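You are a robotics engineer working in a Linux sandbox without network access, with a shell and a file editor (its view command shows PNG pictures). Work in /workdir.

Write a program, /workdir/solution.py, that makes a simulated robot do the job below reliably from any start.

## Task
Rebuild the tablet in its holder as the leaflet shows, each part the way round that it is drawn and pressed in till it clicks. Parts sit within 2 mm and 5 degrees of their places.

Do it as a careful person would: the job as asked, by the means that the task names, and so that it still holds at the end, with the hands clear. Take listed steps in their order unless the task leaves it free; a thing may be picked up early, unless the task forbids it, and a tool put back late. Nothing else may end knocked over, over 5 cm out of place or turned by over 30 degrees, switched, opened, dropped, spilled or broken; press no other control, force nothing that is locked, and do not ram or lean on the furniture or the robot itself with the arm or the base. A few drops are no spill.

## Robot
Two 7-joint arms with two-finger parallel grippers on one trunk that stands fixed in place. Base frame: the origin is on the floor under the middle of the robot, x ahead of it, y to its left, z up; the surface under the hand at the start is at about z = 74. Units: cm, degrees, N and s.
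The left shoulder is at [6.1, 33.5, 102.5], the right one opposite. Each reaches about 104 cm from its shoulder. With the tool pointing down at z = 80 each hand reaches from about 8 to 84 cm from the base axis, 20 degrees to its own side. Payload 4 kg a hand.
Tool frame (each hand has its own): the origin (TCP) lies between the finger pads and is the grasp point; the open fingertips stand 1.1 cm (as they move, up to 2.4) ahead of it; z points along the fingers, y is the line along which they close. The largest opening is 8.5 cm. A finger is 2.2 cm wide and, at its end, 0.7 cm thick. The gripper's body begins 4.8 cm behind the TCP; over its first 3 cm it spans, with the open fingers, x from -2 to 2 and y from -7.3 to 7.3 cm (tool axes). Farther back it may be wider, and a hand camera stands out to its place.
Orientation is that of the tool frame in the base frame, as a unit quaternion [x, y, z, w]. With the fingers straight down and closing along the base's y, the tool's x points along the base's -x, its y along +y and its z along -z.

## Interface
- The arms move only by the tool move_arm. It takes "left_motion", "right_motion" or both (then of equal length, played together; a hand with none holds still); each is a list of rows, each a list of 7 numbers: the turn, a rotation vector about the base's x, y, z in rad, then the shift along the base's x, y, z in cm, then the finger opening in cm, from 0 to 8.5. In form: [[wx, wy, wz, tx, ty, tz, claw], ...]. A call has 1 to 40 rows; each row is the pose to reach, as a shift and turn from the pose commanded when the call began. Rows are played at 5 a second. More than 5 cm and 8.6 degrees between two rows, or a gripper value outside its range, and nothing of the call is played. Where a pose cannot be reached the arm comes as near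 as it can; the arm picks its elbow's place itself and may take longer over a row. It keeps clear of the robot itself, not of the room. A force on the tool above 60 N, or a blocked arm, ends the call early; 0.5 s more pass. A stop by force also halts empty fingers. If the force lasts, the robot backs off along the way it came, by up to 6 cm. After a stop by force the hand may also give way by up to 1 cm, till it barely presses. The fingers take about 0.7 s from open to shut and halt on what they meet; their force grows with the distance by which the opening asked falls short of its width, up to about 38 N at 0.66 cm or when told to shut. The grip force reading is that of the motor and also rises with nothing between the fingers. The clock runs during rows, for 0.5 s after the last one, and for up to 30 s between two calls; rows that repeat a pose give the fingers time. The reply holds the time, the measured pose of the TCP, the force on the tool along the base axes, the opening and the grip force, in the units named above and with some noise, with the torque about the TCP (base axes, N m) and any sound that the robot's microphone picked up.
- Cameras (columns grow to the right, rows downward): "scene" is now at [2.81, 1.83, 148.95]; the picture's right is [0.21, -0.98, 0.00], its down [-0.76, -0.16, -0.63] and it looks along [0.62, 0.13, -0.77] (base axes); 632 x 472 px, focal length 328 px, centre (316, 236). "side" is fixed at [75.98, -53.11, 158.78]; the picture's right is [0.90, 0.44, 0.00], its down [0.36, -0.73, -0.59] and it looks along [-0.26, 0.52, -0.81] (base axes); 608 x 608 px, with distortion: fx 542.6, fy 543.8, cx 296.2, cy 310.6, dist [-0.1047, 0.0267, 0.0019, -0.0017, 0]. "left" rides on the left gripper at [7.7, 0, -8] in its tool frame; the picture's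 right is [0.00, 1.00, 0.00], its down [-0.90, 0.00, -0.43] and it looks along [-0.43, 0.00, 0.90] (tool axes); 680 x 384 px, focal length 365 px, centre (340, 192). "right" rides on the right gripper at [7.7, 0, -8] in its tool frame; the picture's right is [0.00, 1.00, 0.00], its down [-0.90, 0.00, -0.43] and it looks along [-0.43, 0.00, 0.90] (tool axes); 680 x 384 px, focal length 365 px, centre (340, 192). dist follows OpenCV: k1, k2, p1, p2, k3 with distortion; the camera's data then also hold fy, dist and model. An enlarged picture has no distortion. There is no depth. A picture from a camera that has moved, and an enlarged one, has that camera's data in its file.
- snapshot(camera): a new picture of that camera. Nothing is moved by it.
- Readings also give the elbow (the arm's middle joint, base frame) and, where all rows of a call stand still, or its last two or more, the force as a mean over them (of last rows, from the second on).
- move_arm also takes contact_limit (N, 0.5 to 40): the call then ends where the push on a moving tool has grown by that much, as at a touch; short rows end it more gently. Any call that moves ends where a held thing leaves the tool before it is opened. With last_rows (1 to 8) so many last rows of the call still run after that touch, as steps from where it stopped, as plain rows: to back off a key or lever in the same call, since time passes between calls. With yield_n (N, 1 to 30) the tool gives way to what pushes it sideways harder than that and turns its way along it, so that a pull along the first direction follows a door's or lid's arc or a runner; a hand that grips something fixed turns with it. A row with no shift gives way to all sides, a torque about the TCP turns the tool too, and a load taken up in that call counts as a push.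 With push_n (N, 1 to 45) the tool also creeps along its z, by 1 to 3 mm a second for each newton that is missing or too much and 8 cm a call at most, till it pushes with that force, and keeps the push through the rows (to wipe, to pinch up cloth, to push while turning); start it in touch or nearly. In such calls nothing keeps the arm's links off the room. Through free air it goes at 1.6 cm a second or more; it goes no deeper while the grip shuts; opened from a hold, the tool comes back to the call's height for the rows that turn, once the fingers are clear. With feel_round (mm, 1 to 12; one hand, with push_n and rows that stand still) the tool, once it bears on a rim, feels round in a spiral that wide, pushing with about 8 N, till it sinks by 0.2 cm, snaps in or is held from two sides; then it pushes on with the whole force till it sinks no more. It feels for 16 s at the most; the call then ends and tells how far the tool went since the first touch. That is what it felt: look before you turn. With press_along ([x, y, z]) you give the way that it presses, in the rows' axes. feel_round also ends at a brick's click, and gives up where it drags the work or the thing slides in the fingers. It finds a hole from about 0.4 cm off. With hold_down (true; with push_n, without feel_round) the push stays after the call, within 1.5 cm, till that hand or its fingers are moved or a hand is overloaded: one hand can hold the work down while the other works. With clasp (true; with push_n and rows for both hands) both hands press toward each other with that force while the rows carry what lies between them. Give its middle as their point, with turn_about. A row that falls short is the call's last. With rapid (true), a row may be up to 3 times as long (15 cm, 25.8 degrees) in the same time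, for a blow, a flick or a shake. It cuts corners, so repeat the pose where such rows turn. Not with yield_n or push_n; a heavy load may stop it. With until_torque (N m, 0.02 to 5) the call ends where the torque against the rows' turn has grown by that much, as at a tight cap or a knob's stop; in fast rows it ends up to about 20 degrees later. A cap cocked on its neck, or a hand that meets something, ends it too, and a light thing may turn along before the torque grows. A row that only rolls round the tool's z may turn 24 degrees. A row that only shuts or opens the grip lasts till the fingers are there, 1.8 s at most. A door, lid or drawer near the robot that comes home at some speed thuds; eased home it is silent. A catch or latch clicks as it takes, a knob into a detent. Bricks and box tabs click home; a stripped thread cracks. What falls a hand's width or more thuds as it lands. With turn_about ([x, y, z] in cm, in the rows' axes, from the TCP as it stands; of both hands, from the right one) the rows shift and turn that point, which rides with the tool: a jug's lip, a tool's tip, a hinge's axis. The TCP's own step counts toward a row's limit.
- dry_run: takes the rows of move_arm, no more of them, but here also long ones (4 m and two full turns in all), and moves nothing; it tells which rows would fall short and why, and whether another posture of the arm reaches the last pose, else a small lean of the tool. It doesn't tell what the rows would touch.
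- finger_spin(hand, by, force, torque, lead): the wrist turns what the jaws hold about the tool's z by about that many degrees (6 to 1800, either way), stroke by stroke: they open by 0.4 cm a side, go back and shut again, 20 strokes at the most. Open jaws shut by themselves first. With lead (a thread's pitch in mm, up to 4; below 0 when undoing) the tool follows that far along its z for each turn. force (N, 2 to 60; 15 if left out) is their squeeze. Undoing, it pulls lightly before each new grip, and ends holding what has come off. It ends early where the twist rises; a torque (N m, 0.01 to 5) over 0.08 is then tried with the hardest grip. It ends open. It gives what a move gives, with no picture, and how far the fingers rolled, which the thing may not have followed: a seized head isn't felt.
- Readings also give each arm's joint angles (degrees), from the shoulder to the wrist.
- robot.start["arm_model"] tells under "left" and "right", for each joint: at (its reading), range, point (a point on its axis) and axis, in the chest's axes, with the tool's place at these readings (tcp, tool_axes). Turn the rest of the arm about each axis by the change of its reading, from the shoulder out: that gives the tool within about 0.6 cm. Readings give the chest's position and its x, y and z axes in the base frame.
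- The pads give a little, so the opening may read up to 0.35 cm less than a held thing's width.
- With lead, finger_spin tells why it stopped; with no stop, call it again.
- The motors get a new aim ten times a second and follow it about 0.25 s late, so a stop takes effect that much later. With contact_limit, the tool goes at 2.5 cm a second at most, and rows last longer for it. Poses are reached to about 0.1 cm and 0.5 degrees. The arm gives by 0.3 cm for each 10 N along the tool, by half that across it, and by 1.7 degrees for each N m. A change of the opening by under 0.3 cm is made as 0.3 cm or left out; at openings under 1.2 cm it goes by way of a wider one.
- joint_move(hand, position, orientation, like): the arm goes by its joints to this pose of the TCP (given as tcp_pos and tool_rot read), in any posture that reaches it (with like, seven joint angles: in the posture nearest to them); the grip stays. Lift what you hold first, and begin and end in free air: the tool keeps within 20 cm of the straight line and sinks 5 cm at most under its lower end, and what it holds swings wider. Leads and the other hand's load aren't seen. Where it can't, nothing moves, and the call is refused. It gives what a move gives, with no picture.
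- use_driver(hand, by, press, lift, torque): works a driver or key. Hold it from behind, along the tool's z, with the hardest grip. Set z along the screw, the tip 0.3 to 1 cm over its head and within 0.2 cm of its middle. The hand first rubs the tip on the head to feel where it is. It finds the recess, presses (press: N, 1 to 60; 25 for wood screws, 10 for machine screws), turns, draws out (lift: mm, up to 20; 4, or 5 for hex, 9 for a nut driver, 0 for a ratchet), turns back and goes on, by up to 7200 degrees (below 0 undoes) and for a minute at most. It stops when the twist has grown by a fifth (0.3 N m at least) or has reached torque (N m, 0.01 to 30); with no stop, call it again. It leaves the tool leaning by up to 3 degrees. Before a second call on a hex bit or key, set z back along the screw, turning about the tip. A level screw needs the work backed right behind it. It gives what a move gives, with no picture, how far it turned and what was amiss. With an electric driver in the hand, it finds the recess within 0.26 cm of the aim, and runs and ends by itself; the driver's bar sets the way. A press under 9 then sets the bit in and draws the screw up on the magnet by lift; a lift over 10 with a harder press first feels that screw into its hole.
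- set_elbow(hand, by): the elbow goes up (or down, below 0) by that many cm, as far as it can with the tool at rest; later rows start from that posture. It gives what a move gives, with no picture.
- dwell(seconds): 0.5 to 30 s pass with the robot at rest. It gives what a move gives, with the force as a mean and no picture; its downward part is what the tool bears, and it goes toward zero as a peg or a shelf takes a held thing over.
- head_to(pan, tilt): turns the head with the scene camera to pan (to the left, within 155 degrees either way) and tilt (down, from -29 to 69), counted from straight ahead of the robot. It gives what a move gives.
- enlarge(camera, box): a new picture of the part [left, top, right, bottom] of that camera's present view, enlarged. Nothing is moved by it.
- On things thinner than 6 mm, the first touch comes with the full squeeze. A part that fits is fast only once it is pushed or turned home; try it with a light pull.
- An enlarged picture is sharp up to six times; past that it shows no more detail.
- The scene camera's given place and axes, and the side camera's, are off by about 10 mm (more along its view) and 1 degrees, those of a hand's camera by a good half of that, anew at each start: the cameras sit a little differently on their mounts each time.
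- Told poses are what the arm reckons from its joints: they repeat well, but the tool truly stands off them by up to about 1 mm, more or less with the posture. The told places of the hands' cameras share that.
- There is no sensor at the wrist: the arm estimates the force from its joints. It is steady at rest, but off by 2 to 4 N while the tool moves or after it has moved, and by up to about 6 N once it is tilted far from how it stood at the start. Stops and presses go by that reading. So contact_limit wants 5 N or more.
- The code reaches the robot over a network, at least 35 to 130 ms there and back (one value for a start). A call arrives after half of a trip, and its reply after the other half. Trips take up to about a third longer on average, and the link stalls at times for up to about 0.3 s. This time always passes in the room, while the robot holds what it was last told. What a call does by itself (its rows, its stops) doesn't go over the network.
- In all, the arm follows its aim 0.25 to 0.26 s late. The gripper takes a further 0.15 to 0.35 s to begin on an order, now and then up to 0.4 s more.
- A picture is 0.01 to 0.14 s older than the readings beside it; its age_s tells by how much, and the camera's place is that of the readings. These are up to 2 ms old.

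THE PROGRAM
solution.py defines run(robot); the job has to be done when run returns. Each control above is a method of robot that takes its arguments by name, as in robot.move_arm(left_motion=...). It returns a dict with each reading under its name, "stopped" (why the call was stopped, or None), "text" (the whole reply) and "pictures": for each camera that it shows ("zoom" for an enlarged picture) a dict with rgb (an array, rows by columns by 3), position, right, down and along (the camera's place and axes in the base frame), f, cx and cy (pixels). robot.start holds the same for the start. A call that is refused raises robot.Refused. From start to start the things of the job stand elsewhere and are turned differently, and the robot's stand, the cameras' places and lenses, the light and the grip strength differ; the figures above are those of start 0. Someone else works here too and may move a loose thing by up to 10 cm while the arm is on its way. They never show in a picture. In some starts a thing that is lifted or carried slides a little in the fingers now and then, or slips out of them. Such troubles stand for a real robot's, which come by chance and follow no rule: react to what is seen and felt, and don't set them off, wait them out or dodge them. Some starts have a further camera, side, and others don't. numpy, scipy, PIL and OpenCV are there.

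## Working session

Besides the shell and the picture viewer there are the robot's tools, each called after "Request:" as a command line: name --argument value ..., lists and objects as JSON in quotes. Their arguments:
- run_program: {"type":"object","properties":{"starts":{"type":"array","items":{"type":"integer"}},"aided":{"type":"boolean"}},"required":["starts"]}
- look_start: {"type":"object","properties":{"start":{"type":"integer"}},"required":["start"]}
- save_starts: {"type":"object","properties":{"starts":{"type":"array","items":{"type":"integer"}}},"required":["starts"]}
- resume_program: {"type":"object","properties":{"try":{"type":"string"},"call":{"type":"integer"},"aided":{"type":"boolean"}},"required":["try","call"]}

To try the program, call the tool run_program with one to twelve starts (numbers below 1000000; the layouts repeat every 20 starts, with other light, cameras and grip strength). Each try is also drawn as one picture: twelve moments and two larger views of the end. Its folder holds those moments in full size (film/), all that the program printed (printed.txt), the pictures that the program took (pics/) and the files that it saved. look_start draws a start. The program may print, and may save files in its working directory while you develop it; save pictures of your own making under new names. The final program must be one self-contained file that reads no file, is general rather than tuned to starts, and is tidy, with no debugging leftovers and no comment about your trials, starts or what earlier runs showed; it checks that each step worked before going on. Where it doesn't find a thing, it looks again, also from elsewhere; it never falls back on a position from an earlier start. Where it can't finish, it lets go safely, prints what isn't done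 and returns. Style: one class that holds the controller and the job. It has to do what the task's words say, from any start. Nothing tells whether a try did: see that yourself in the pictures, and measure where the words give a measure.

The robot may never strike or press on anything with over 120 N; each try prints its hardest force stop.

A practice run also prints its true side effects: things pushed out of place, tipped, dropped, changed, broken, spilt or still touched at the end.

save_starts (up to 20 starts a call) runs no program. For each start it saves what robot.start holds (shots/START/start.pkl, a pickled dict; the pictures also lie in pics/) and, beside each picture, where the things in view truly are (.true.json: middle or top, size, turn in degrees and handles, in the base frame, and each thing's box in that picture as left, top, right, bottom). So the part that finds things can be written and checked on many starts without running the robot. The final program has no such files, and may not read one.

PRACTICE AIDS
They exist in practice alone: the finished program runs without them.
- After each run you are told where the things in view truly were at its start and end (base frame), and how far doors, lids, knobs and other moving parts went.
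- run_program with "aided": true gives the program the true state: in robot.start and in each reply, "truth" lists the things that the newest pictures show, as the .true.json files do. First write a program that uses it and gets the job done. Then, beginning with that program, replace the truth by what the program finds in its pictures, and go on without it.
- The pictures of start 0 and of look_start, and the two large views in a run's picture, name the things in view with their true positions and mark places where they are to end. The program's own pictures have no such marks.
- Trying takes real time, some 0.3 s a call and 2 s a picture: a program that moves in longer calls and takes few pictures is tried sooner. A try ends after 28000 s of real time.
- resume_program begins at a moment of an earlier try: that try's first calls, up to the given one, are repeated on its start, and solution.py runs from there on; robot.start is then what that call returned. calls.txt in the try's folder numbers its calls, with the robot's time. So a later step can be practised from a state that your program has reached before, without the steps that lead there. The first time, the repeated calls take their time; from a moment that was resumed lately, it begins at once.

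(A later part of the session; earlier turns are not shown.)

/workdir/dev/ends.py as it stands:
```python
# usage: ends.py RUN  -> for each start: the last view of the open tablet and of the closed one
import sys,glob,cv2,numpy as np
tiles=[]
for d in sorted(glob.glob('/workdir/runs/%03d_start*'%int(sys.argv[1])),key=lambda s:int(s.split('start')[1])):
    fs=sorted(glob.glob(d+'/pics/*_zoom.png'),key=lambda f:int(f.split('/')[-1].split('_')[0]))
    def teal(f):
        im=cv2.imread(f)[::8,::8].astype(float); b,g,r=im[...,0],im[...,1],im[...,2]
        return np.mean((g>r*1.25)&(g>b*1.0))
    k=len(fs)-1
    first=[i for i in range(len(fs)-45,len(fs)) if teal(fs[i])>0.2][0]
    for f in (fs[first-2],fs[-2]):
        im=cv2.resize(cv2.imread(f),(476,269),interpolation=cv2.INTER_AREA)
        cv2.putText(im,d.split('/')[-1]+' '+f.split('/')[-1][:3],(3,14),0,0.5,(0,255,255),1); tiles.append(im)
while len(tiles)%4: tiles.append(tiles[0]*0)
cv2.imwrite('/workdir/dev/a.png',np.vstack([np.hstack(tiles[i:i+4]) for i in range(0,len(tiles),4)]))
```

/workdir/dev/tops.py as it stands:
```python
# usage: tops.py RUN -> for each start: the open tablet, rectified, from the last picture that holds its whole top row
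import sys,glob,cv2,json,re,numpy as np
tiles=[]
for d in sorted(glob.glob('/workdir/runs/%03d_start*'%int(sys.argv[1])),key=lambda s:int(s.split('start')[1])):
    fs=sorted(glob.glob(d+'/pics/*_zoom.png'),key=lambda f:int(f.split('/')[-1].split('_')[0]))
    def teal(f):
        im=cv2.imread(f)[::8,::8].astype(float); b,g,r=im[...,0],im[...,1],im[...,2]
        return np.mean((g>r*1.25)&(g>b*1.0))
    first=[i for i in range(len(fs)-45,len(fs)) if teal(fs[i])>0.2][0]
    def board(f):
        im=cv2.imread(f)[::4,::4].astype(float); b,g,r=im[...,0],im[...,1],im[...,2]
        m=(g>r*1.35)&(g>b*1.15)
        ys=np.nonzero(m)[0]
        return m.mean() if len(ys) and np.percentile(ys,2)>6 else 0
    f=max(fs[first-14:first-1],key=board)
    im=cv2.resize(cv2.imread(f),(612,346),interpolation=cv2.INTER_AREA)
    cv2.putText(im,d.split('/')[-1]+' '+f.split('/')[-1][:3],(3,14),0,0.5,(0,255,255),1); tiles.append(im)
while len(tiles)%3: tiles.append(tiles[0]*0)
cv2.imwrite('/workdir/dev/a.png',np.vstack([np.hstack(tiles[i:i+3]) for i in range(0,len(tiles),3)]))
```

Request:
run_program --starts '[140,142,143,145,148,149,150,151,154,186]'

```text
start 140: the program ran to its end; ended at 961 s after 730 calls; force stops 0; side effects: none; picture: runs/070_start140/film.png
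truly, at the start (base frame, cm): main board middle [59.0, 38.5, 75.7], turned -80.0 degrees; large camera middle [65.0, -5.4, 75.8], turned -91.0 degrees; small camera middle [59.6, -16.7, 75.8], turned -92.0 degrees; card reader middle [65.4, -22.2, 75.7], turned 5.0 degrees; vibration motor middle [53.9, -11.3, 75.7], turned -87.0 degrees; headphone socket middle [59.4, -5.5, 75.8], turned -86.0 degrees; charging board middle [54.0, -16.9, 75.7], turned -87.0 degrees; antenna module middle [65.1, -11.0, 75.7], turned 1.0 degrees; loudspeaker middle [53.8, -5.7, 75.8], turned -88.0 degrees; loudspeaker middle [54.2, -22.5, 75.8], turned -85.0 degrees; tablet battery middle [49.7, 41.8, 75.7], turned -79.0 degrees; tablet battery middle [51.3, 32.3, 75.7], turned -79.0 degrees; wide shield middle [65.2, -16.6, 75.7], turned 2.0 degrees; small shield middle [59.8, -22.3, 75.7], turned -92.0 degrees; back cover middle [82.5, -14.1, 77.0], turned -96.0 degrees; camera window middle [59.5, -11.1, 75.7], turned -91.0 degrees
truly, at the end (base frame, cm): main board middle [64.2, 12.8, 76.2], turned -90.0 degrees; large camera middle [64.4, 20.0, 76.3], turned -90.0 degrees; small camera middle [64.5, 6.0, 76.2], turned -90.0 degrees; card reader middle [61.9, 20.0, 76.2], turned -90.0 degrees; vibration motor middle [59.5, 20.0, 76.2], turned -89.0 degrees; headphone socket middle [64.5, 3.6, 76.2], turned -89.0 degrees; charging board middle [61.6, 3.8, 76.2], turned -90.0 degrees; antenna module middle [59.1, 4.0, 76.2], turned -90.0 degrees; loudspeaker middle [56.2, 4.0, 76.3], turned -91.0 degrees; loudspeaker middle [56.2, 20.0, 76.3], turned -89.0 degrees; tablet battery middle [58.5, 8.9, 76.2], turned -90.0 degrees; tablet battery middle [58.5, 15.1, 76.2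], turned -90.0 degrees; wide shield middle [64.2, 15.4, 76.3], turned -90.0 degrees; small shield middle [64.2, 11.4, 76.3], turned -90.0 degrees; back cover middle [60.0, 12.0, 76.6], turned -90.0 degrees; camera window middle [64.4, 20.0, 77.0], turned -88.0 degrees
The tablet is rebuilt.

start 142: the program ran to its end; ended at 1177 s after 822 calls; force stops 0; side effects: none; picture: runs/070_start142/film.png
truly, at the start (base frame, cm): main board middle [60.8, 27.7, 75.7], turned -87.0 degrees; large camera middle [58.1, -18.1, 75.8], turned -100.0 degrees; small camera middle [51.1, -28.5, 75.8], turned -100.0 degrees; card reader middle [56.0, -34.8, 75.7], turned -4.0 degrees; vibration motor middle [46.3, -22.2, 75.7], turned -96.0 degrees; headphone socket middle [52.6, -17.4, 75.8], turned -95.0 degrees; charging board middle [45.6, -27.8, 75.7], turned -96.0 degrees; antenna module middle [57.4, -23.7, 75.7], turned -8.0 degrees; loudspeaker middle [47.0, -16.7, 75.8], turned -96.0 degrees; loudspeaker middle [44.9, -33.3, 75.8], turned -94.0 degrees; tablet battery middle [52.0, 32.1, 75.7], turned -86.0 degrees; tablet battery middle [52.4, 22.5, 75.7], turned -86.0 degrees; wide shield middle [56.7, -29.2, 75.7], turned -7.0 degrees; small shield middle [50.4, -34.1, 75.7], turned -100.0 degrees; back cover middle [82.1, -26.7, 77.0], turned -102.0 degrees; camera window middle [51.9, -23.0, 75.7], turned -100.0 degrees
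truly, at the end (base frame, cm): main board middle [64.2, 2.8, 76.2], turned -90.0 degrees; large camera middle [64.4, 10.0, 76.3], turned -90.0 degrees; card reader middle [61.9, 10.0, 76.2], turned -90.0 degrees; headphone socket middle [64.5, -6.4, 76.2], turned -90.0 degrees; charging board middle [61.6, -6.2, 76.2], turned -90.0 degrees; antenna module middle [59.1, -6.0, 76.2], turned -89.0 degrees; loudspeaker middle [56.2, -6.0, 76.3], turned -90.0 degrees; loudspeaker middle [56.2, 10.0, 76.3], turned -91.0 degrees; tablet battery middle [58.5, -1.1, 76.2], turned -90.0 degrees; tablet battery middle [58.5, 5.1, 76.2], turned -90.0 degrees; wide shield middle [64.2, 5.4, 76.3], turned -90.0 degrees; small shield middle [64.2, 1.4, 76.3], turned -90.0 degrees; back cover middle [60.0, 2.0, 76.6], turned -90.0 degrees; camera window middle [64.4, 10.0, 77.0], turned -90.0 degrees; stand plate middle [57.8, 2.0, 77.0], turned -90.0 degrees; parts board middle [52.6, 27.3, 74.7], turned -87.0 degrees
loudspeaker: it does not go into its place
The tablet is rebuilt.

start 143: the program ran to its end; ended at 1059 s after 774 calls; force stops 0; side effects: none; picture: runs/070_start143/film.png
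truly, at the start (base frame, cm): main board middle [68.0, 34.3, 75.7], turned -115.0 degrees; large camera middle [71.6, -17.3, 75.8], turned -115.0 degrees; small camera middle [62.2, -25.5, 75.8], turned -115.0 degrees; card reader middle [65.3, -32.8, 75.7], turned -19.0 degrees; vibration motor middle [59.1, -18.3, 75.7], turned -110.0 degrees; headphone socket middle [66.4, -15.2, 75.8], turned -109.0 degrees; charging board middle [57.0, -23.4, 75.7], turned -110.0 degrees; antenna module middle [69.5, -22.5, 75.7], turned -23.0 degrees; loudspeaker middle [61.2, -13.1, 75.8], turned -111.0 degrees; loudspeaker middle [54.9, -28.6, 75.8], turned -109.0 degrees; tablet battery middle [62.3, 42.3, 75.7], turned -114.0 degrees; tablet battery middle [58.2, 33.6, 75.7], turned -114.0 degrees; wide shield middle [67.4, -27.6, 75.7], turned -21.0 degrees; small shield middle [60.1, -30.7, 75.7], turned -115.0 degrees; back cover middle [86.9, -15.6, 77.0], turned -90.0 degrees; camera window middle [64.3, -20.4, 75.7], turned -115.0 degrees
truly, at the end (base frame, cm): main board middle [69.2, 7.9, 76.2], turned -90.0 degrees; large camera middle [69.4, 15.1, 76.3], turned -90.0 degrees; small camera middle [69.5, 1.1, 76.2], turned -90.0 degrees; vibration motor middle [64.5, 15.1, 76.2], turned -90.0 degrees; headphone socket middle [69.5, -1.3, 76.2], turned -91.0 degrees; charging board middle [66.6, -1.1, 76.2], turned -90.0 degrees; loudspeaker middle [61.2, -0.9, 76.3], turned -90.0 degrees; loudspeaker middle [61.2, 15.1, 76.3], turned -90.0 degrees; tablet battery middle [63.5, 4.0, 76.2], turned -90.0 degrees; tablet battery middle [63.5, 10.2, 76.2], turned -90.0 degrees; wide shield middle [69.2, 10.5, 76.3], turned -90.0 degrees; small shield middle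 [69.2, 6.5, 76.3], turned -90.0 degrees; back cover middle [65.0, 7.1, 76.6], turned -90.0 degrees; camera window middle [69.4, 15.1, 77.0], turned -90.0 degrees; stand plate middle [62.8, 7.1, 77.0], turned -90.0 degrees; parts board middle [60.6, 37.8, 74.7], turned -115.0 degrees
The tablet is rebuilt.

start 145: the program ran to its end; ended at 1065 s after 785 calls; force stops 0; side effects: none; picture: runs/070_start145/film.png
truly, at the start (base frame, cm): main board middle [72.8, 27.2, 75.7], turned -88.0 degrees; large camera middle [68.2, -21.5, 75.8], turned -91.0 degrees; small camera middle [62.9, -32.8, 75.8], turned -92.0 degrees; card reader middle [68.6, -38.3, 75.7], turned 4.0 degrees; vibration motor middle [57.2, -27.4, 75.7], turned -87.0 degrees; headphone socket middle [62.6, -21.6, 75.8], turned -86.0 degrees; charging board middle [57.3, -33.0, 75.7], turned -87.0 degrees; antenna module middle [68.4, -27.1, 75.7], turned 1.0 degrees; loudspeaker middle [57.0, -21.8, 75.8], turned -88.0 degrees; loudspeaker middle [57.4, -38.6, 75.8], turned -85.0 degrees; tablet battery middle [64.0, 31.8, 75.7], turned -87.0 degrees; tablet battery middle [64.3, 22.2, 75.7], turned -87.0 degrees; wide shield middle [68.5, -32.7, 75.7], turned 2.0 degrees; small shield middle [63.0, -38.4, 75.7], turned -92.0 degrees; back cover middle [85.6, -28.1, 77.0], turned -85.0 degrees; camera window middle [62.8, -27.2, 75.7], turned -91.0 degrees
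truly, at the end (base frame, cm): main board middle [69.2, -2.2, 76.2], turned -90.0 degrees; large camera middle [69.4, 5.0, 76.3], turned -90.0 degrees; small camera middle [69.5, -9.0, 76.2], turned -90.0 degrees; card reader middle [66.9, 5.0, 76.2], turned -91.0 degrees; vibration motor middle [64.5, 5.0, 76.2], turned -90.0 degrees; headphone socket middle [69.5, -11.4, 76.2], turned -91.0 degrees; charging board middle [66.6, -11.2, 76.2], turned -90.0 degrees; antenna module middle [64.1, -11.0, 76.2], turned -90.0 degrees; loudspeaker middle [61.2, -11.0, 76.3], turned -90.0 degrees; loudspeaker middle [61.2, 5.0, 76.3], turned -90.0 degrees; tablet battery middle [63.5, -6.1, 76.2], turned -90.0 degrees; tablet battery middle [63.5, 0.1, 76.2], turned -90.0 degrees; wide shield middle [69.2, 0.4, 76.3], turned -90.0 degrees; small shield middle [69.2, -3.6, 76.3], turned -90.0 degrees; back cover middle [65.0, -3.0, 76.6], turned -90.0 degrees; camera window middle [69.4, 5.0, 77.0], turned -90.0 degrees
camera window: it does not sit right in its place
The tablet is rebuilt.

start 148: the program ran to its end; ended at 968 s after 744 calls; force stops 0; side effects: none; picture: runs/070_start148/film.png
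truly, at the start (base frame, cm): main board middle [73.4, 26.0, 75.7], turned -88.0 degrees; large camera middle [63.3, -27.5, 75.8], turned -109.0 degrees; small camera middle [54.8, -36.7, 75.8], turned -109.0 degrees; card reader middle [58.6, -43.7, 75.7], turned -13.0 degrees; vibration motor middle [50.9, -29.8, 75.7], turned -104.0 degrees; headphone socket middle [57.9, -26.0, 75.8], turned -104.0 degrees; charging board middle [49.4, -35.2, 75.7], turned -105.0 degrees; antenna module middle [61.7, -32.9, 75.7], turned -17.0 degrees; loudspeaker middle [52.5, -24.4, 75.8], turned -105.0 degrees; loudspeaker middle [47.8, -40.6, 75.8], turned -103.0 degrees; tablet battery middle [64.6, 30.5, 75.7], turned -87.0 degrees; tablet battery middle [64.9, 20.9, 75.7], turned -86.0 degrees; wide shield middle [60.1, -38.3, 75.7], turned -15.0 degrees; small shield middle [53.2, -42.1, 75.7], turned -109.0 degrees; back cover middle [80.7, -30.2, 77.0], turned -102.0 degrees; camera window middle [56.3, -31.4, 75.7], turned -109.0 degrees
truly, at the end (base frame, cm): main board middle [64.2, -2.2, 76.2], turned -90.0 degrees; large camera middle [64.4, 5.0, 76.3], turned -90.0 degrees; small camera middle [64.5, -9.0, 76.2], turned -89.0 degrees; card reader middle [61.9, 5.0, 76.2], turned -90.0 degrees; vibration motor middle [59.5, 5.0, 76.2], turned -95.0 degrees; headphone socket middle [64.5, -11.4, 76.2], turned -92.0 degrees; charging board middle [61.6, -11.2, 76.2], turned -88.0 degrees; antenna module middle [59.1, -11.0, 76.2], turned -90.0 degrees; loudspeaker middle [56.2, 5.0, 76.3], turned -90.0 degrees; loudspeaker middle [56.2, -11.0, 76.3], turned -90.0 degrees; tablet battery middle [58.5, -6.1, 76.2], turned -90.0 degrees; tablet battery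 middle [58.5, 0.1, 76.2], turned -90.0 degrees; wide shield middle [64.2, 0.4, 76.3], turned -90.0 degrees; small shield middle [64.2, -3.6, 76.3], turned -90.0 degrees; back cover middle [60.0, -3.0, 76.6], turned -90.0 degrees; camera window middle [64.4, 5.0, 77.0], turned -89.0 degrees
vibration motor: the right arm stopped: stopped in row 12 (right hand): the held thing left the tool; the commanded pose is now the measured one
The tablet is rebuilt.

start 149: the program ran to its end; ended at 1197 s after 871 calls; force stops 0; side effects: none; picture: runs/070_start149/film.png
truly, at the start (base frame, cm): main board middle [72.7, 40.1, 75.7], turned -94.0 degrees; large camera middle [76.3, -7.2, 75.8], turned -96.0 degrees; small camera middle [70.0, -18.0, 75.8], turned -96.0 degrees; card reader middle [75.3, -23.9, 75.7], turned 0.0 degrees; vibration motor middle [64.8, -12.1, 75.7], turned -92.0 degrees; headphone socket middle [70.7, -6.8, 75.8], turned -91.0 degrees; charging board middle [64.4, -17.7, 75.7], turned -92.0 degrees; antenna module middle [76.0, -12.8, 75.7], turned -4.0 degrees; loudspeaker middle [65.1, -6.5, 75.8], turned -92.0 degrees; loudspeaker middle [64.1, -23.3, 75.8], turned -90.0 degrees; tablet battery middle [64.5, 45.6, 75.7], turned -93.0 degrees; tablet battery middle [63.8, 36.0, 75.7], turned -93.0 degrees; wide shield middle [75.6, -18.4, 75.7], turned -3.0 degrees; small shield middle [69.7, -23.6, 75.7], turned -96.0 degrees; back cover middle [95.9, -10.3, 77.0], turned -79.0 degrees; camera window middle [70.4, -12.4, 75.7], turned -96.0 degrees
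truly, at the end (base frame, cm): main board middle [74.2, 12.8, 76.2], turned -90.0 degrees; large camera middle [74.4, 20.0, 76.3], turned -90.0 degrees; small camera middle [74.5, 6.0, 76.2], turned -92.0 degrees; card reader middle [71.9, 20.0, 76.2], turned -90.0 degrees; vibration motor middle [69.5, 20.0, 76.2], turned -90.0 degrees; headphone socket middle [74.5, 3.6, 76.2], turned -92.0 degrees; charging board middle [71.6, 3.8, 76.2], turned -90.0 degrees; antenna module middle [69.1, 4.0, 76.2], turned -90.0 degrees; loudspeaker middle [66.2, 20.0, 76.3], turned -90.0 degrees; loudspeaker middle [66.2, 4.0, 76.3], turned -91.0 degrees; tablet battery middle [68.5, 8.9, 76.2], turned -90.0 degrees; tablet battery middle [68.5, 15.1, 76.2], turned -90.0 degrees; wide shield middle [74.2, 15.4, 76.3], turned -90.0 degrees; small shield middle [74.2, 11.4, 76.3], turned -90.0 degrees; back cover middle [70.0, 12.0, 76.6], turned -90.0 degrees; camera window middle [74.5, 20.0, 77.0], turned -90.0 degrees
large camera: it does not lie where it should
The tablet is rebuilt.

start 150: the program ran to its end; ended at 1079 s after 769 calls; force stops 0; side effects: none; picture: runs/070_start150/film.png
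truly, at the start (base frame, cm): main board middle [73.3, 40.0, 75.7], turned -84.0 degrees; large camera middle [60.0, -6.9, 75.8], turned -70.0 degrees; small camera middle [59.1, -19.4, 75.8], turned -71.0 degrees; card reader middle [66.4, -22.5, 75.7], turned 25.0 degrees; vibration motor middle [51.8, -16.3, 75.7], turned -66.0 degrees; headphone socket middle [54.9, -9.0, 75.8], turned -65.0 degrees; charging board middle [53.9, -21.5, 75.7], turned -66.0 degrees; antenna module middle [62.2, -12.1, 75.7], turned 22.0 degrees; loudspeaker middle [49.7, -11.1, 75.8], turned -67.0 degrees; loudspeaker middle [56.0, -26.7, 75.8], turned -65.0 degrees; tablet battery middle [64.2, 43.9, 75.7], turned -83.0 degrees; tablet battery middle [65.2, 34.4, 75.7], turned -83.0 degrees; wide shield middle [64.3, -17.3, 75.7], turned 23.0 degrees; small shield middle [61.2, -24.6, 75.7], turned -71.0 degrees; back cover middle [83.3, -9.5, 77.0], turned -85.0 degrees; camera window middle [57.0, -14.2, 75.7], turned -70.0 degrees
truly, at the end (base frame, cm): main board middle [64.2, 12.8, 76.2], turned -90.0 degrees; large camera middle [64.4, 20.0, 76.3], turned -89.0 degrees; small camera middle [64.5, 6.0, 76.2], turned -89.0 degrees; card reader middle [61.9, 20.0, 76.2], turned -89.0 degrees; vibration motor middle [59.5, 20.0, 76.2], turned -91.0 degrees; headphone socket middle [64.5, 3.6, 76.2], turned -91.0 degrees; charging board middle [61.6, 3.8, 76.2], turned -90.0 degrees; antenna module middle [59.1, 4.0, 76.2], turned -90.0 degrees; loudspeaker middle [56.2, 20.0, 76.3], turned -89.0 degrees; loudspeaker middle [56.2, 4.0, 76.3], turned -90.0 degrees; tablet battery middle [58.5, 8.9, 76.2], turned -90.0 degrees; tablet battery middle [58.5, 15.1, 76.2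], turned -90.0 degrees; wide shield middle [64.2, 15.4, 76.3], turned -90.0 degrees; small shield middle [64.2, 11.4, 76.3], turned -90.0 degrees; back cover middle [60.0, 12.0, 76.6], turned -90.0 degrees; camera window middle [64.4, 20.0, 77.0], turned -89.0 degrees
The tablet is rebuilt.

start 151: the program ran to its end; ended at 1140 s after 816 calls; force stops 0; side effects: none; picture: runs/070_start151/film.png
truly, at the start (base frame, cm): main board middle [64.4, 24.7, 75.7], turned -105.0 degrees; large camera middle [67.7, -22.2, 75.8], turned -93.0 degrees; small camera middle [62.0, -33.3, 75.8], turned -94.0 degrees; card reader middle [67.5, -39.0, 75.7], turned 3.0 degrees; vibration motor middle [56.4, -27.7, 75.7], turned -89.0 degrees; headphone socket middle [62.1, -22.1, 75.8], turned -88.0 degrees; charging board middle [56.4, -33.3, 75.7], turned -89.0 degrees; antenna module middle [67.6, -27.8, 75.7], turned -1.0 degrees; loudspeaker middle [56.5, -22.1, 75.8], turned -90.0 degrees; loudspeaker middle [56.3, -38.9, 75.8], turned -87.0 degrees; tablet battery middle [57.4, 31.6, 75.7], turned -104.0 degrees; tablet battery middle [54.8, 22.3, 75.7], turned -104.0 degrees; wide shield middle [67.6, -33.4, 75.7], turned 0.0 degrees; small shield middle [61.9, -38.9, 75.7], turned -94.0 degrees; back cover middle [81.3, -29.4, 77.0], turned -100.0 degrees; camera window middle [62.0, -27.7, 75.7], turned -93.0 degrees
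truly, at the end (base frame, cm): main board middle [64.2, -2.2, 76.2], turned -90.0 degrees; large camera middle [64.4, 5.0, 76.3], turned -89.0 degrees; small camera middle [64.5, -9.0, 76.2], turned -89.0 degrees; card reader middle [61.9, 5.0, 76.2], turned -89.0 degrees; vibration motor middle [59.5, 5.0, 76.2], turned -91.0 degrees; headphone socket middle [64.5, -11.4, 76.2], turned -90.0 degrees; charging board middle [61.6, -11.2, 76.2], turned -89.0 degrees; antenna module middle [59.1, -11.0, 76.2], turned -89.0 degrees; loudspeaker middle [56.2, -11.0, 76.3], turned -90.0 degrees; loudspeaker middle [56.2, 5.0, 76.3], turned -89.0 degrees; tablet battery middle [58.5, -6.1, 76.2], turned -90.0 degrees; tablet battery middle [58.5, 0.1, 76.2], turned -90.0 degrees; wide shield middle [64.2, 0.4, 76.3], turned -90.0 degrees; small shield middle [64.2, -3.6, 76.3], turned -90.0 degrees; back cover middle [60.0, -3.0, 76.6], turned -90.0 degrees; camera window middle [64.4, 5.1, 77.0], turned -89.0 degrees
headphone socket: it lies the wrong way round
headphone socket: it had to be turned over
headphone socket: it does not lie where it should
The tablet is rebuilt.

start 154: the program ran to its end; ended at 952 s after 728 calls; force stops 0; side effects: none; picture: runs/070_start154/film.png
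truly, at the start (base frame, cm): main board middle [63.0, 27.6, 75.7], turned -84.0 degrees; large camera middle [65.4, -27.2, 75.8], turned -119.0 degrees; small camera middle [55.4, -34.8, 75.8], turned -119.0 degrees; card reader middle [58.0, -42.3, 75.7], turned -23.0 degrees; vibration motor middle [52.9, -27.3, 75.7], turned -114.0 degrees; headphone socket middle [60.4, -24.8, 75.8], turned -113.0 degrees; charging board middle [50.4, -32.4, 75.7], turned -114.0 degrees; antenna module middle [62.9, -32.3, 75.7], turned -26.0 degrees; loudspeaker middle [55.3, -22.3, 75.8], turned -115.0 degrees; loudspeaker middle [48.0, -37.4, 75.8], turned -113.0 degrees; tablet battery middle [53.9, 31.4, 75.7], turned -82.0 degrees; tablet battery middle [55.0, 21.9, 75.7], turned -82.0 degrees; wide shield middle [60.5, -37.3, 75.7], turned -25.0 degrees; small shield middle [53.0, -39.9, 75.7], turned -119.0 degrees; back cover middle [80.2, -29.2, 77.0], turned -99.0 degrees; camera window middle [57.9, -29.8, 75.7], turned -118.0 degrees
truly, at the end (base frame, cm): main board middle [64.2, -2.1, 76.2], turned -90.0 degrees; large camera middle [64.4, 5.1, 76.3], turned -90.0 degrees; card reader middle [61.9, 5.1, 76.2], turned -90.0 degrees; headphone socket middle [64.5, -11.3, 76.2], turned -90.0 degrees; charging board middle [61.6, -11.1, 76.2], turned -89.0 degrees; antenna module middle [59.1, -10.9, 76.2], turned -90.0 degrees; loudspeaker middle [56.2, 5.1, 76.3], turned -90.0 degrees; loudspeaker middle [56.2, -10.9, 76.3], turned -89.0 degrees; tablet battery middle [58.5, -6.0, 76.2], turned -90.0 degrees; tablet battery middle [58.5, 0.2, 76.2], turned -90.0 degrees; wide shield middle [64.2, 0.5, 76.3], turned -90.0 degrees; small shield middle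 [64.2, -3.5, 76.3], turned -90.0 degrees; back cover middle [60.0, -2.9, 76.6], turned -90.0 degrees; camera window middle [64.4, 5.1, 77.0], turned -89.0 degrees; stand plate middle [57.8, -3.0, 77.0], turned -90.0 degrees; parts board middle [56.7, -32.3, 74.9], turned -116.0 degrees
The tablet is rebuilt.

start 186: the program ran to its end; ended at 1155 s after 807 calls; force stops 0; side effects: none; picture: runs/070_start186/film.png
truly, at the start (base frame, cm): main board middle [77.4, 39.7, 75.7], turned -81.0 degrees; large camera middle [73.0, -11.7, 75.8], turned -125.0 degrees; small camera middle [62.2, -18.2, 75.8], turned -126.0 degrees; card reader middle [63.9, -25.9, 75.7], turned -29.0 degrees; vibration motor middle [60.5, -10.5, 75.7], turned -121.0 degrees; headphone socket middle [68.2, -8.7, 75.8], turned -120.0 degrees; charging board middle [57.5, -15.2, 75.7], turned -121.0 degrees; antenna module middle [70.0, -16.5, 75.7], turned -33.0 degrees; loudspeaker middle [63.5, -5.7, 75.8], turned -122.0 degrees; loudspeaker middle [54.5, -19.9, 75.8], turned -119.0 degrees; tablet battery middle [68.2, 43.1, 75.7], turned -80.0 degrees; tablet battery middle [69.6, 33.6, 75.7], turned -80.0 degrees; wide shield middle [67.0, -21.2, 75.7], turned -32.0 degrees; small shield middle [59.2, -22.9, 75.7], turned -125.0 degrees; back cover middle [96.5, -13.5, 77.0], turned -114.0 degrees; camera window middle [65.2, -13.5, 75.7], turned -125.0 degrees
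truly, at the end (base frame, cm): main board middle [74.2, 12.9, 76.2], turned -90.0 degrees; large camera middle [74.4, 20.1, 76.3], turned -90.0 degrees; small camera middle [74.5, 6.1, 76.2], turned -90.0 degrees; vibration motor middle [69.5, 20.0, 76.2], turned -90.0 degrees; headphone socket middle [74.5, 3.7, 76.2], turned -90.0 degrees; charging board middle [71.6, 3.8, 76.2], turned -91.0 degrees; antenna module middle [69.1, 4.0, 76.2], turned -90.0 degrees; loudspeaker middle [66.2, 4.0, 76.3], turned -90.0 degrees; loudspeaker middle [66.2, 20.0, 76.3], turned -90.0 degrees; tablet battery middle [68.5, 8.9, 76.2], turned -90.0 degrees; tablet battery middle [68.5, 15.1, 76.2], turned -90.0 degrees; wide shield middle [74.2, 15.5, 76.3], turned -90.0 degrees; back cover middle [70.0, 12.0, 76.6], turned -90.0 degrees; camera window middle [74.5, 20.0, 77.0], turned -90.0 degrees; stand plate middle [67.8, 12.1, 77.0], turned -90.0 degrees; parts board middle [69.3, 38.4, 74.7], turned -81.0 degrees
The tablet is rebuilt.
```

```bash
cd /workdir; python3 dev/tops.py 070 && cp dev/a.png dev/tops070.png; python3 dev/ends.py 070; cp dev/a.png dev/ends070.png; ls runs/070_start145; cat runs/070_start145/printed.txt
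```

```text
calls.txt
film
film.png
pics
printed.txt
solution.py
camera window: it does not sit right in its place
The tablet is rebuilt.
```

View /workdir/dev/ends070.png

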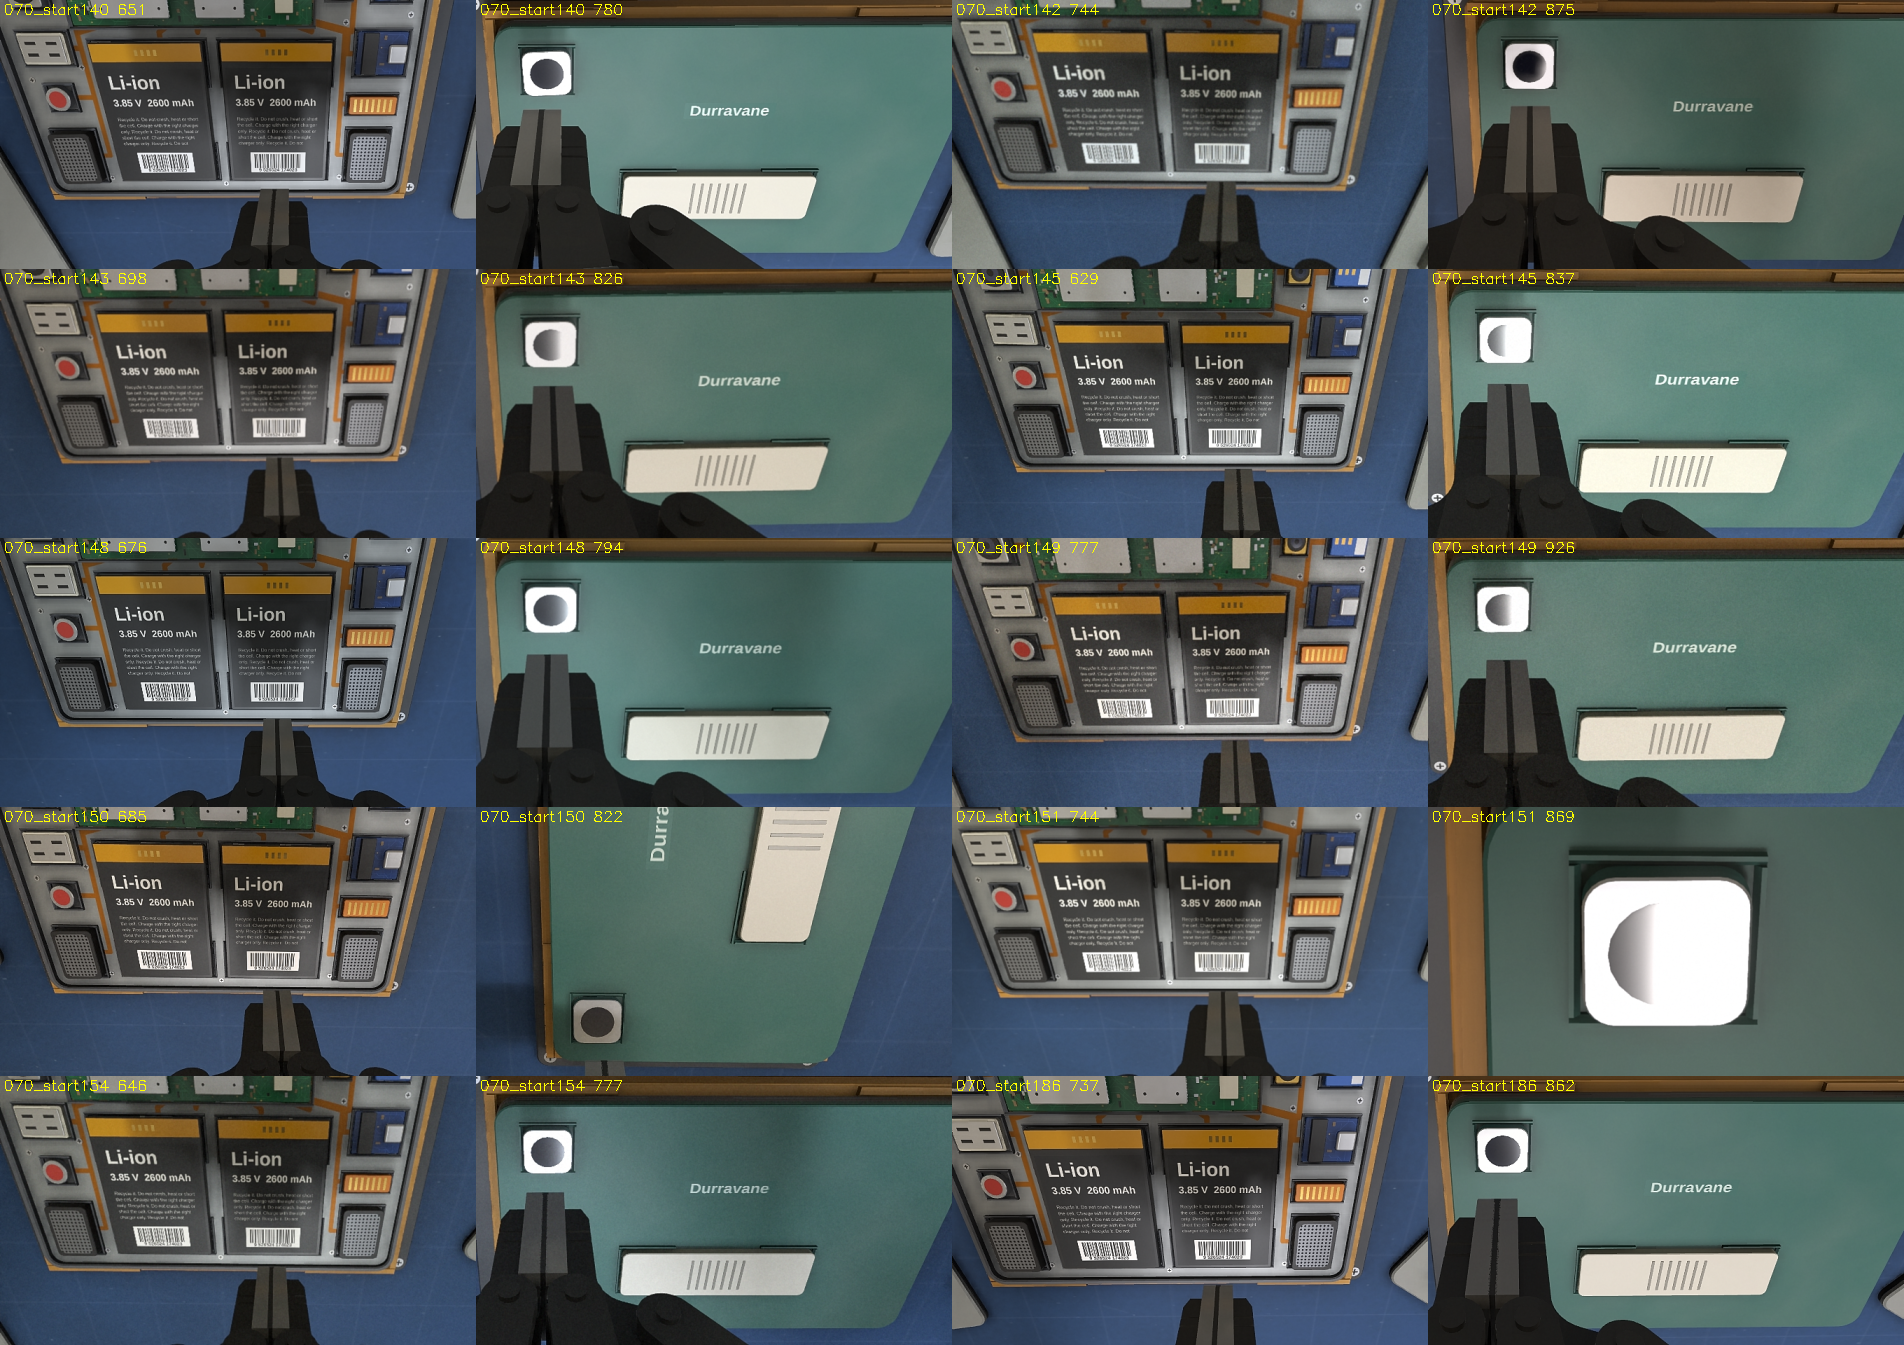

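View /workdir/dev/tops070.png

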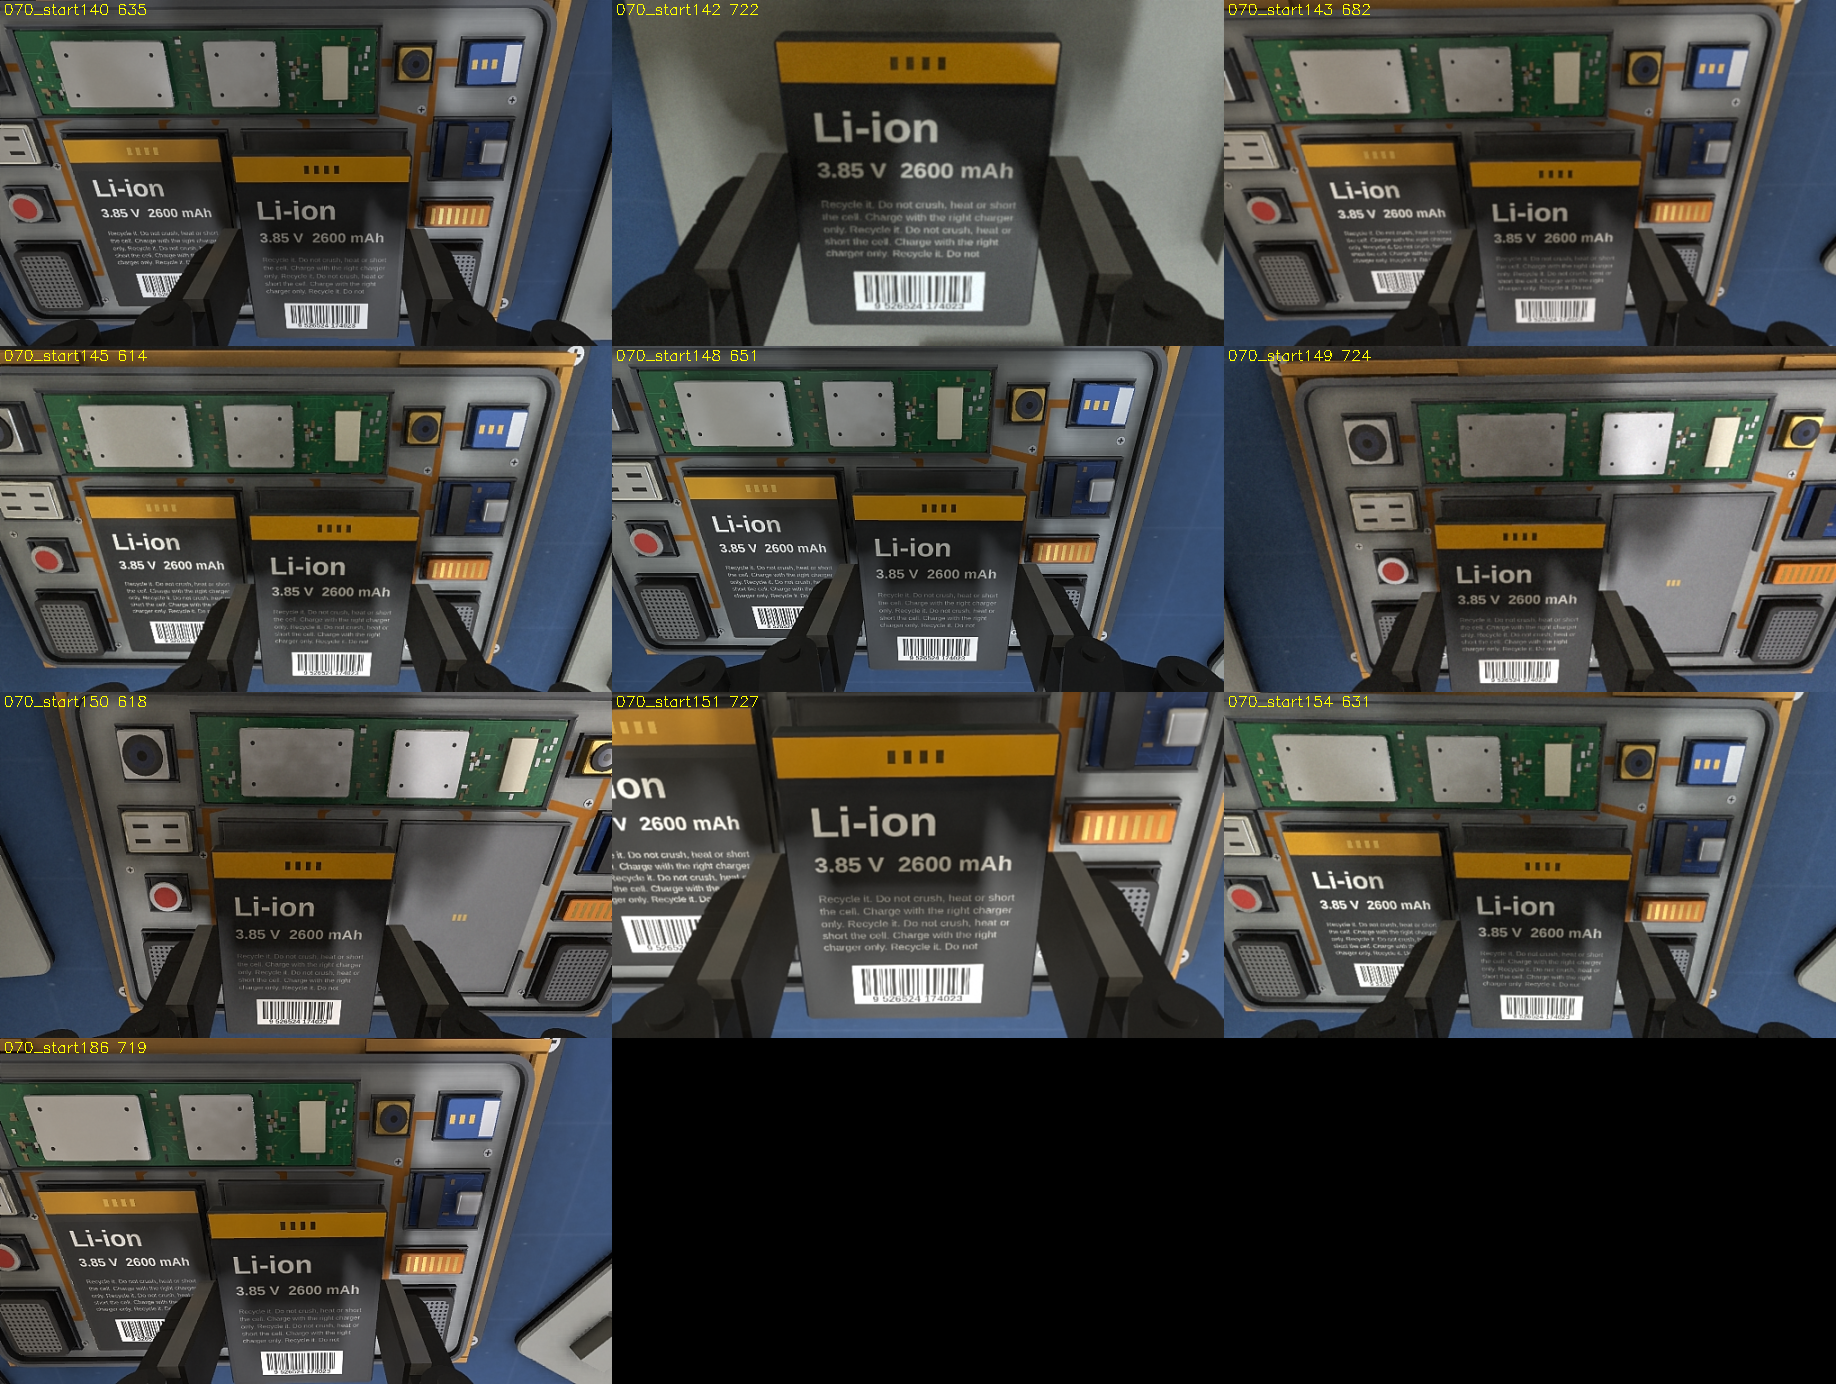

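```bash
cd /workdir && cat dev/pics.py; ls runs/070_start145/pics | grep png | tail -75 | tr '\n' ' '
```

```text
# usage: pics.py RUNDIR COLS SCALE n n ...   (pictures of a final-build run, by call number)
import sys,glob,cv2,numpy as np
d=glob.glob('/workdir/runs/'+sys.argv[1]+'*')[0]; cols=int(sys.argv[2]); k=float(sys.argv[3]); ims=[]
for n in sys.argv[4:]:
    f=glob.glob(d+'/pics/%03d_*.png'%int(n))[0]; im=cv2.resize(cv2.imread(f),(int(680*k),int(384*k)),interpolation=cv2.INTER_AREA)
    cv2.putText(im,f.split('/')[-1][:-4],(3,14),0,0.5,(0,255,255),1); ims.append(im)
while len(ims)%cols: ims.append(ims[0]*0)
cv2.imwrite('/workdir/dev/a.png',np.vstack([np.hstack(ims[i:i+cols]) for i in range(0,len(ims),cols)]))
563_zoom.png 565_zoom.png 570_left.png 572_left.png 573_zoom.png 576_zoom.png 577_zoom.png 583_zoom.png 584_zoom.png 592_zoom.png 593_zoom.png 598_left.png 601_zoom.png 603_zoom.png 607_left.png 609_left.png 610_zoom.png 613_zoom.png 614_zoom.png 620_zoom.png 621_zoom.png 629_zoom.png 630_zoom.png 635_right.png 636_zoom.png 639_right.png 641_zoom.png 643_zoom.png 652_left.png 653_zoom.png 660_zoom.png 666_zoom.png 689_zoom.png 693_left.png 696_zoom.png 698_zoom.png 702_left.png 704_left.png 705_zoom.png 709_zoom.png 710_zoom.png 716_zoom.png 717_zoom.png 726_zoom.png 727_zoom.png 731_right.png 732_zoom.png 733_zoom.png 734_zoom.png 735_zoom.png 737_right.png 738_zoom.png 741_right.png 745_zoom.png 747_zoom.png 751_right.png 753_right.png 754_zoom.png 757_zoom.png 758_zoom.png 764_zoom.png 765_zoom.png 773_zoom.png 774_zoom.png 776_zoom.png 777_zoom.png 779_zoom.png 780_zoom.png 786_right.png 790_zoom.png 792_zoom.png 794_zoom.png 795_zoom.png 837_zoom.png 838_zoom.png 
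```

```bash
cd /workdir && python3 dev/pics.py 070_start145 4 0.7 757 758 764 765 773 774 776 777 779 780 786 790 792 794 795 838; cp dev/a.png dev/b.png; tail -75 runs/070_start145/calls.txt | awk '{printf "%s:%s:%s ", $1,$2,$4}'
```

```text
711:950.0:enlarge 712:950.1:enlarge 713:951.2:move_arm 714:952.7:move_arm 715:954.1:move_arm 716:955.2:move_arm 717:956.4:move_arm 718:958.7:move_arm 719:959.7:move_arm 720:959.7:enlarge 721:959.9:enlarge 722:960.9:move_arm 723:960.9:enlarge 724:961.1:enlarge 725:963.1:move_arm 726:963.1:enlarge 727:963.2:enlarge 728:965.0:move_arm 729:967.4:move_arm 730:972.6:move_arm 731:974.2:joint_move 732:977.6:move_arm 733:977.7:snapshot 734:985.0:joint_move 735:989.2:move_arm 736:989.2:enlarge 737:990.4:move_arm 738:990.4:enlarge 739:999.5:move_arm 740:999.6:enlarge 741:999.8:enlarge 742:1000.8:move_arm 743:1002.3:move_arm 744:1003.7:move_arm 745:1004.8:move_arm 746:1006.0:move_arm 747:1007.1:move_arm 748:1008.3:move_arm 749:1009.4:move_arm 750:1011.4:move_arm 751:1013.4:move_arm 752:1015.3:move_arm 753:1017.5:move_arm 754:1018.8:move_arm 755:1019.8:move_arm 756:1021.4:move_arm 757:1022.7:move_arm 758:1023.9:move_arm 759:1025.0:move_arm 760:1026.2:move_arm 761:1027.3:move_arm 762:1029.3:move_arm 763:1031.2:move_arm 764:1033.2:move_arm 765:1035.2:move_arm 766:1037.3:move_arm 767:1039.4:move_arm 768:1040.4:move_arm 769:1042.1:move_arm 770:1043.4:move_arm 771:1044.6:move_arm 772:1045.7:move_arm 773:1046.9:move_arm 774:1048.0:move_arm 775:1049.2:move_arm 776:1051.2:move_arm 777:1053.1:move_arm 778:1055.1:move_arm 779:1057.2:move_arm 780:1058.6:move_arm 781:1059.7:move_arm 782:1059.7:enlarge 783:1059.9:enlarge 784:1063.8:move_arm 785:1064.6:joint_move 
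```

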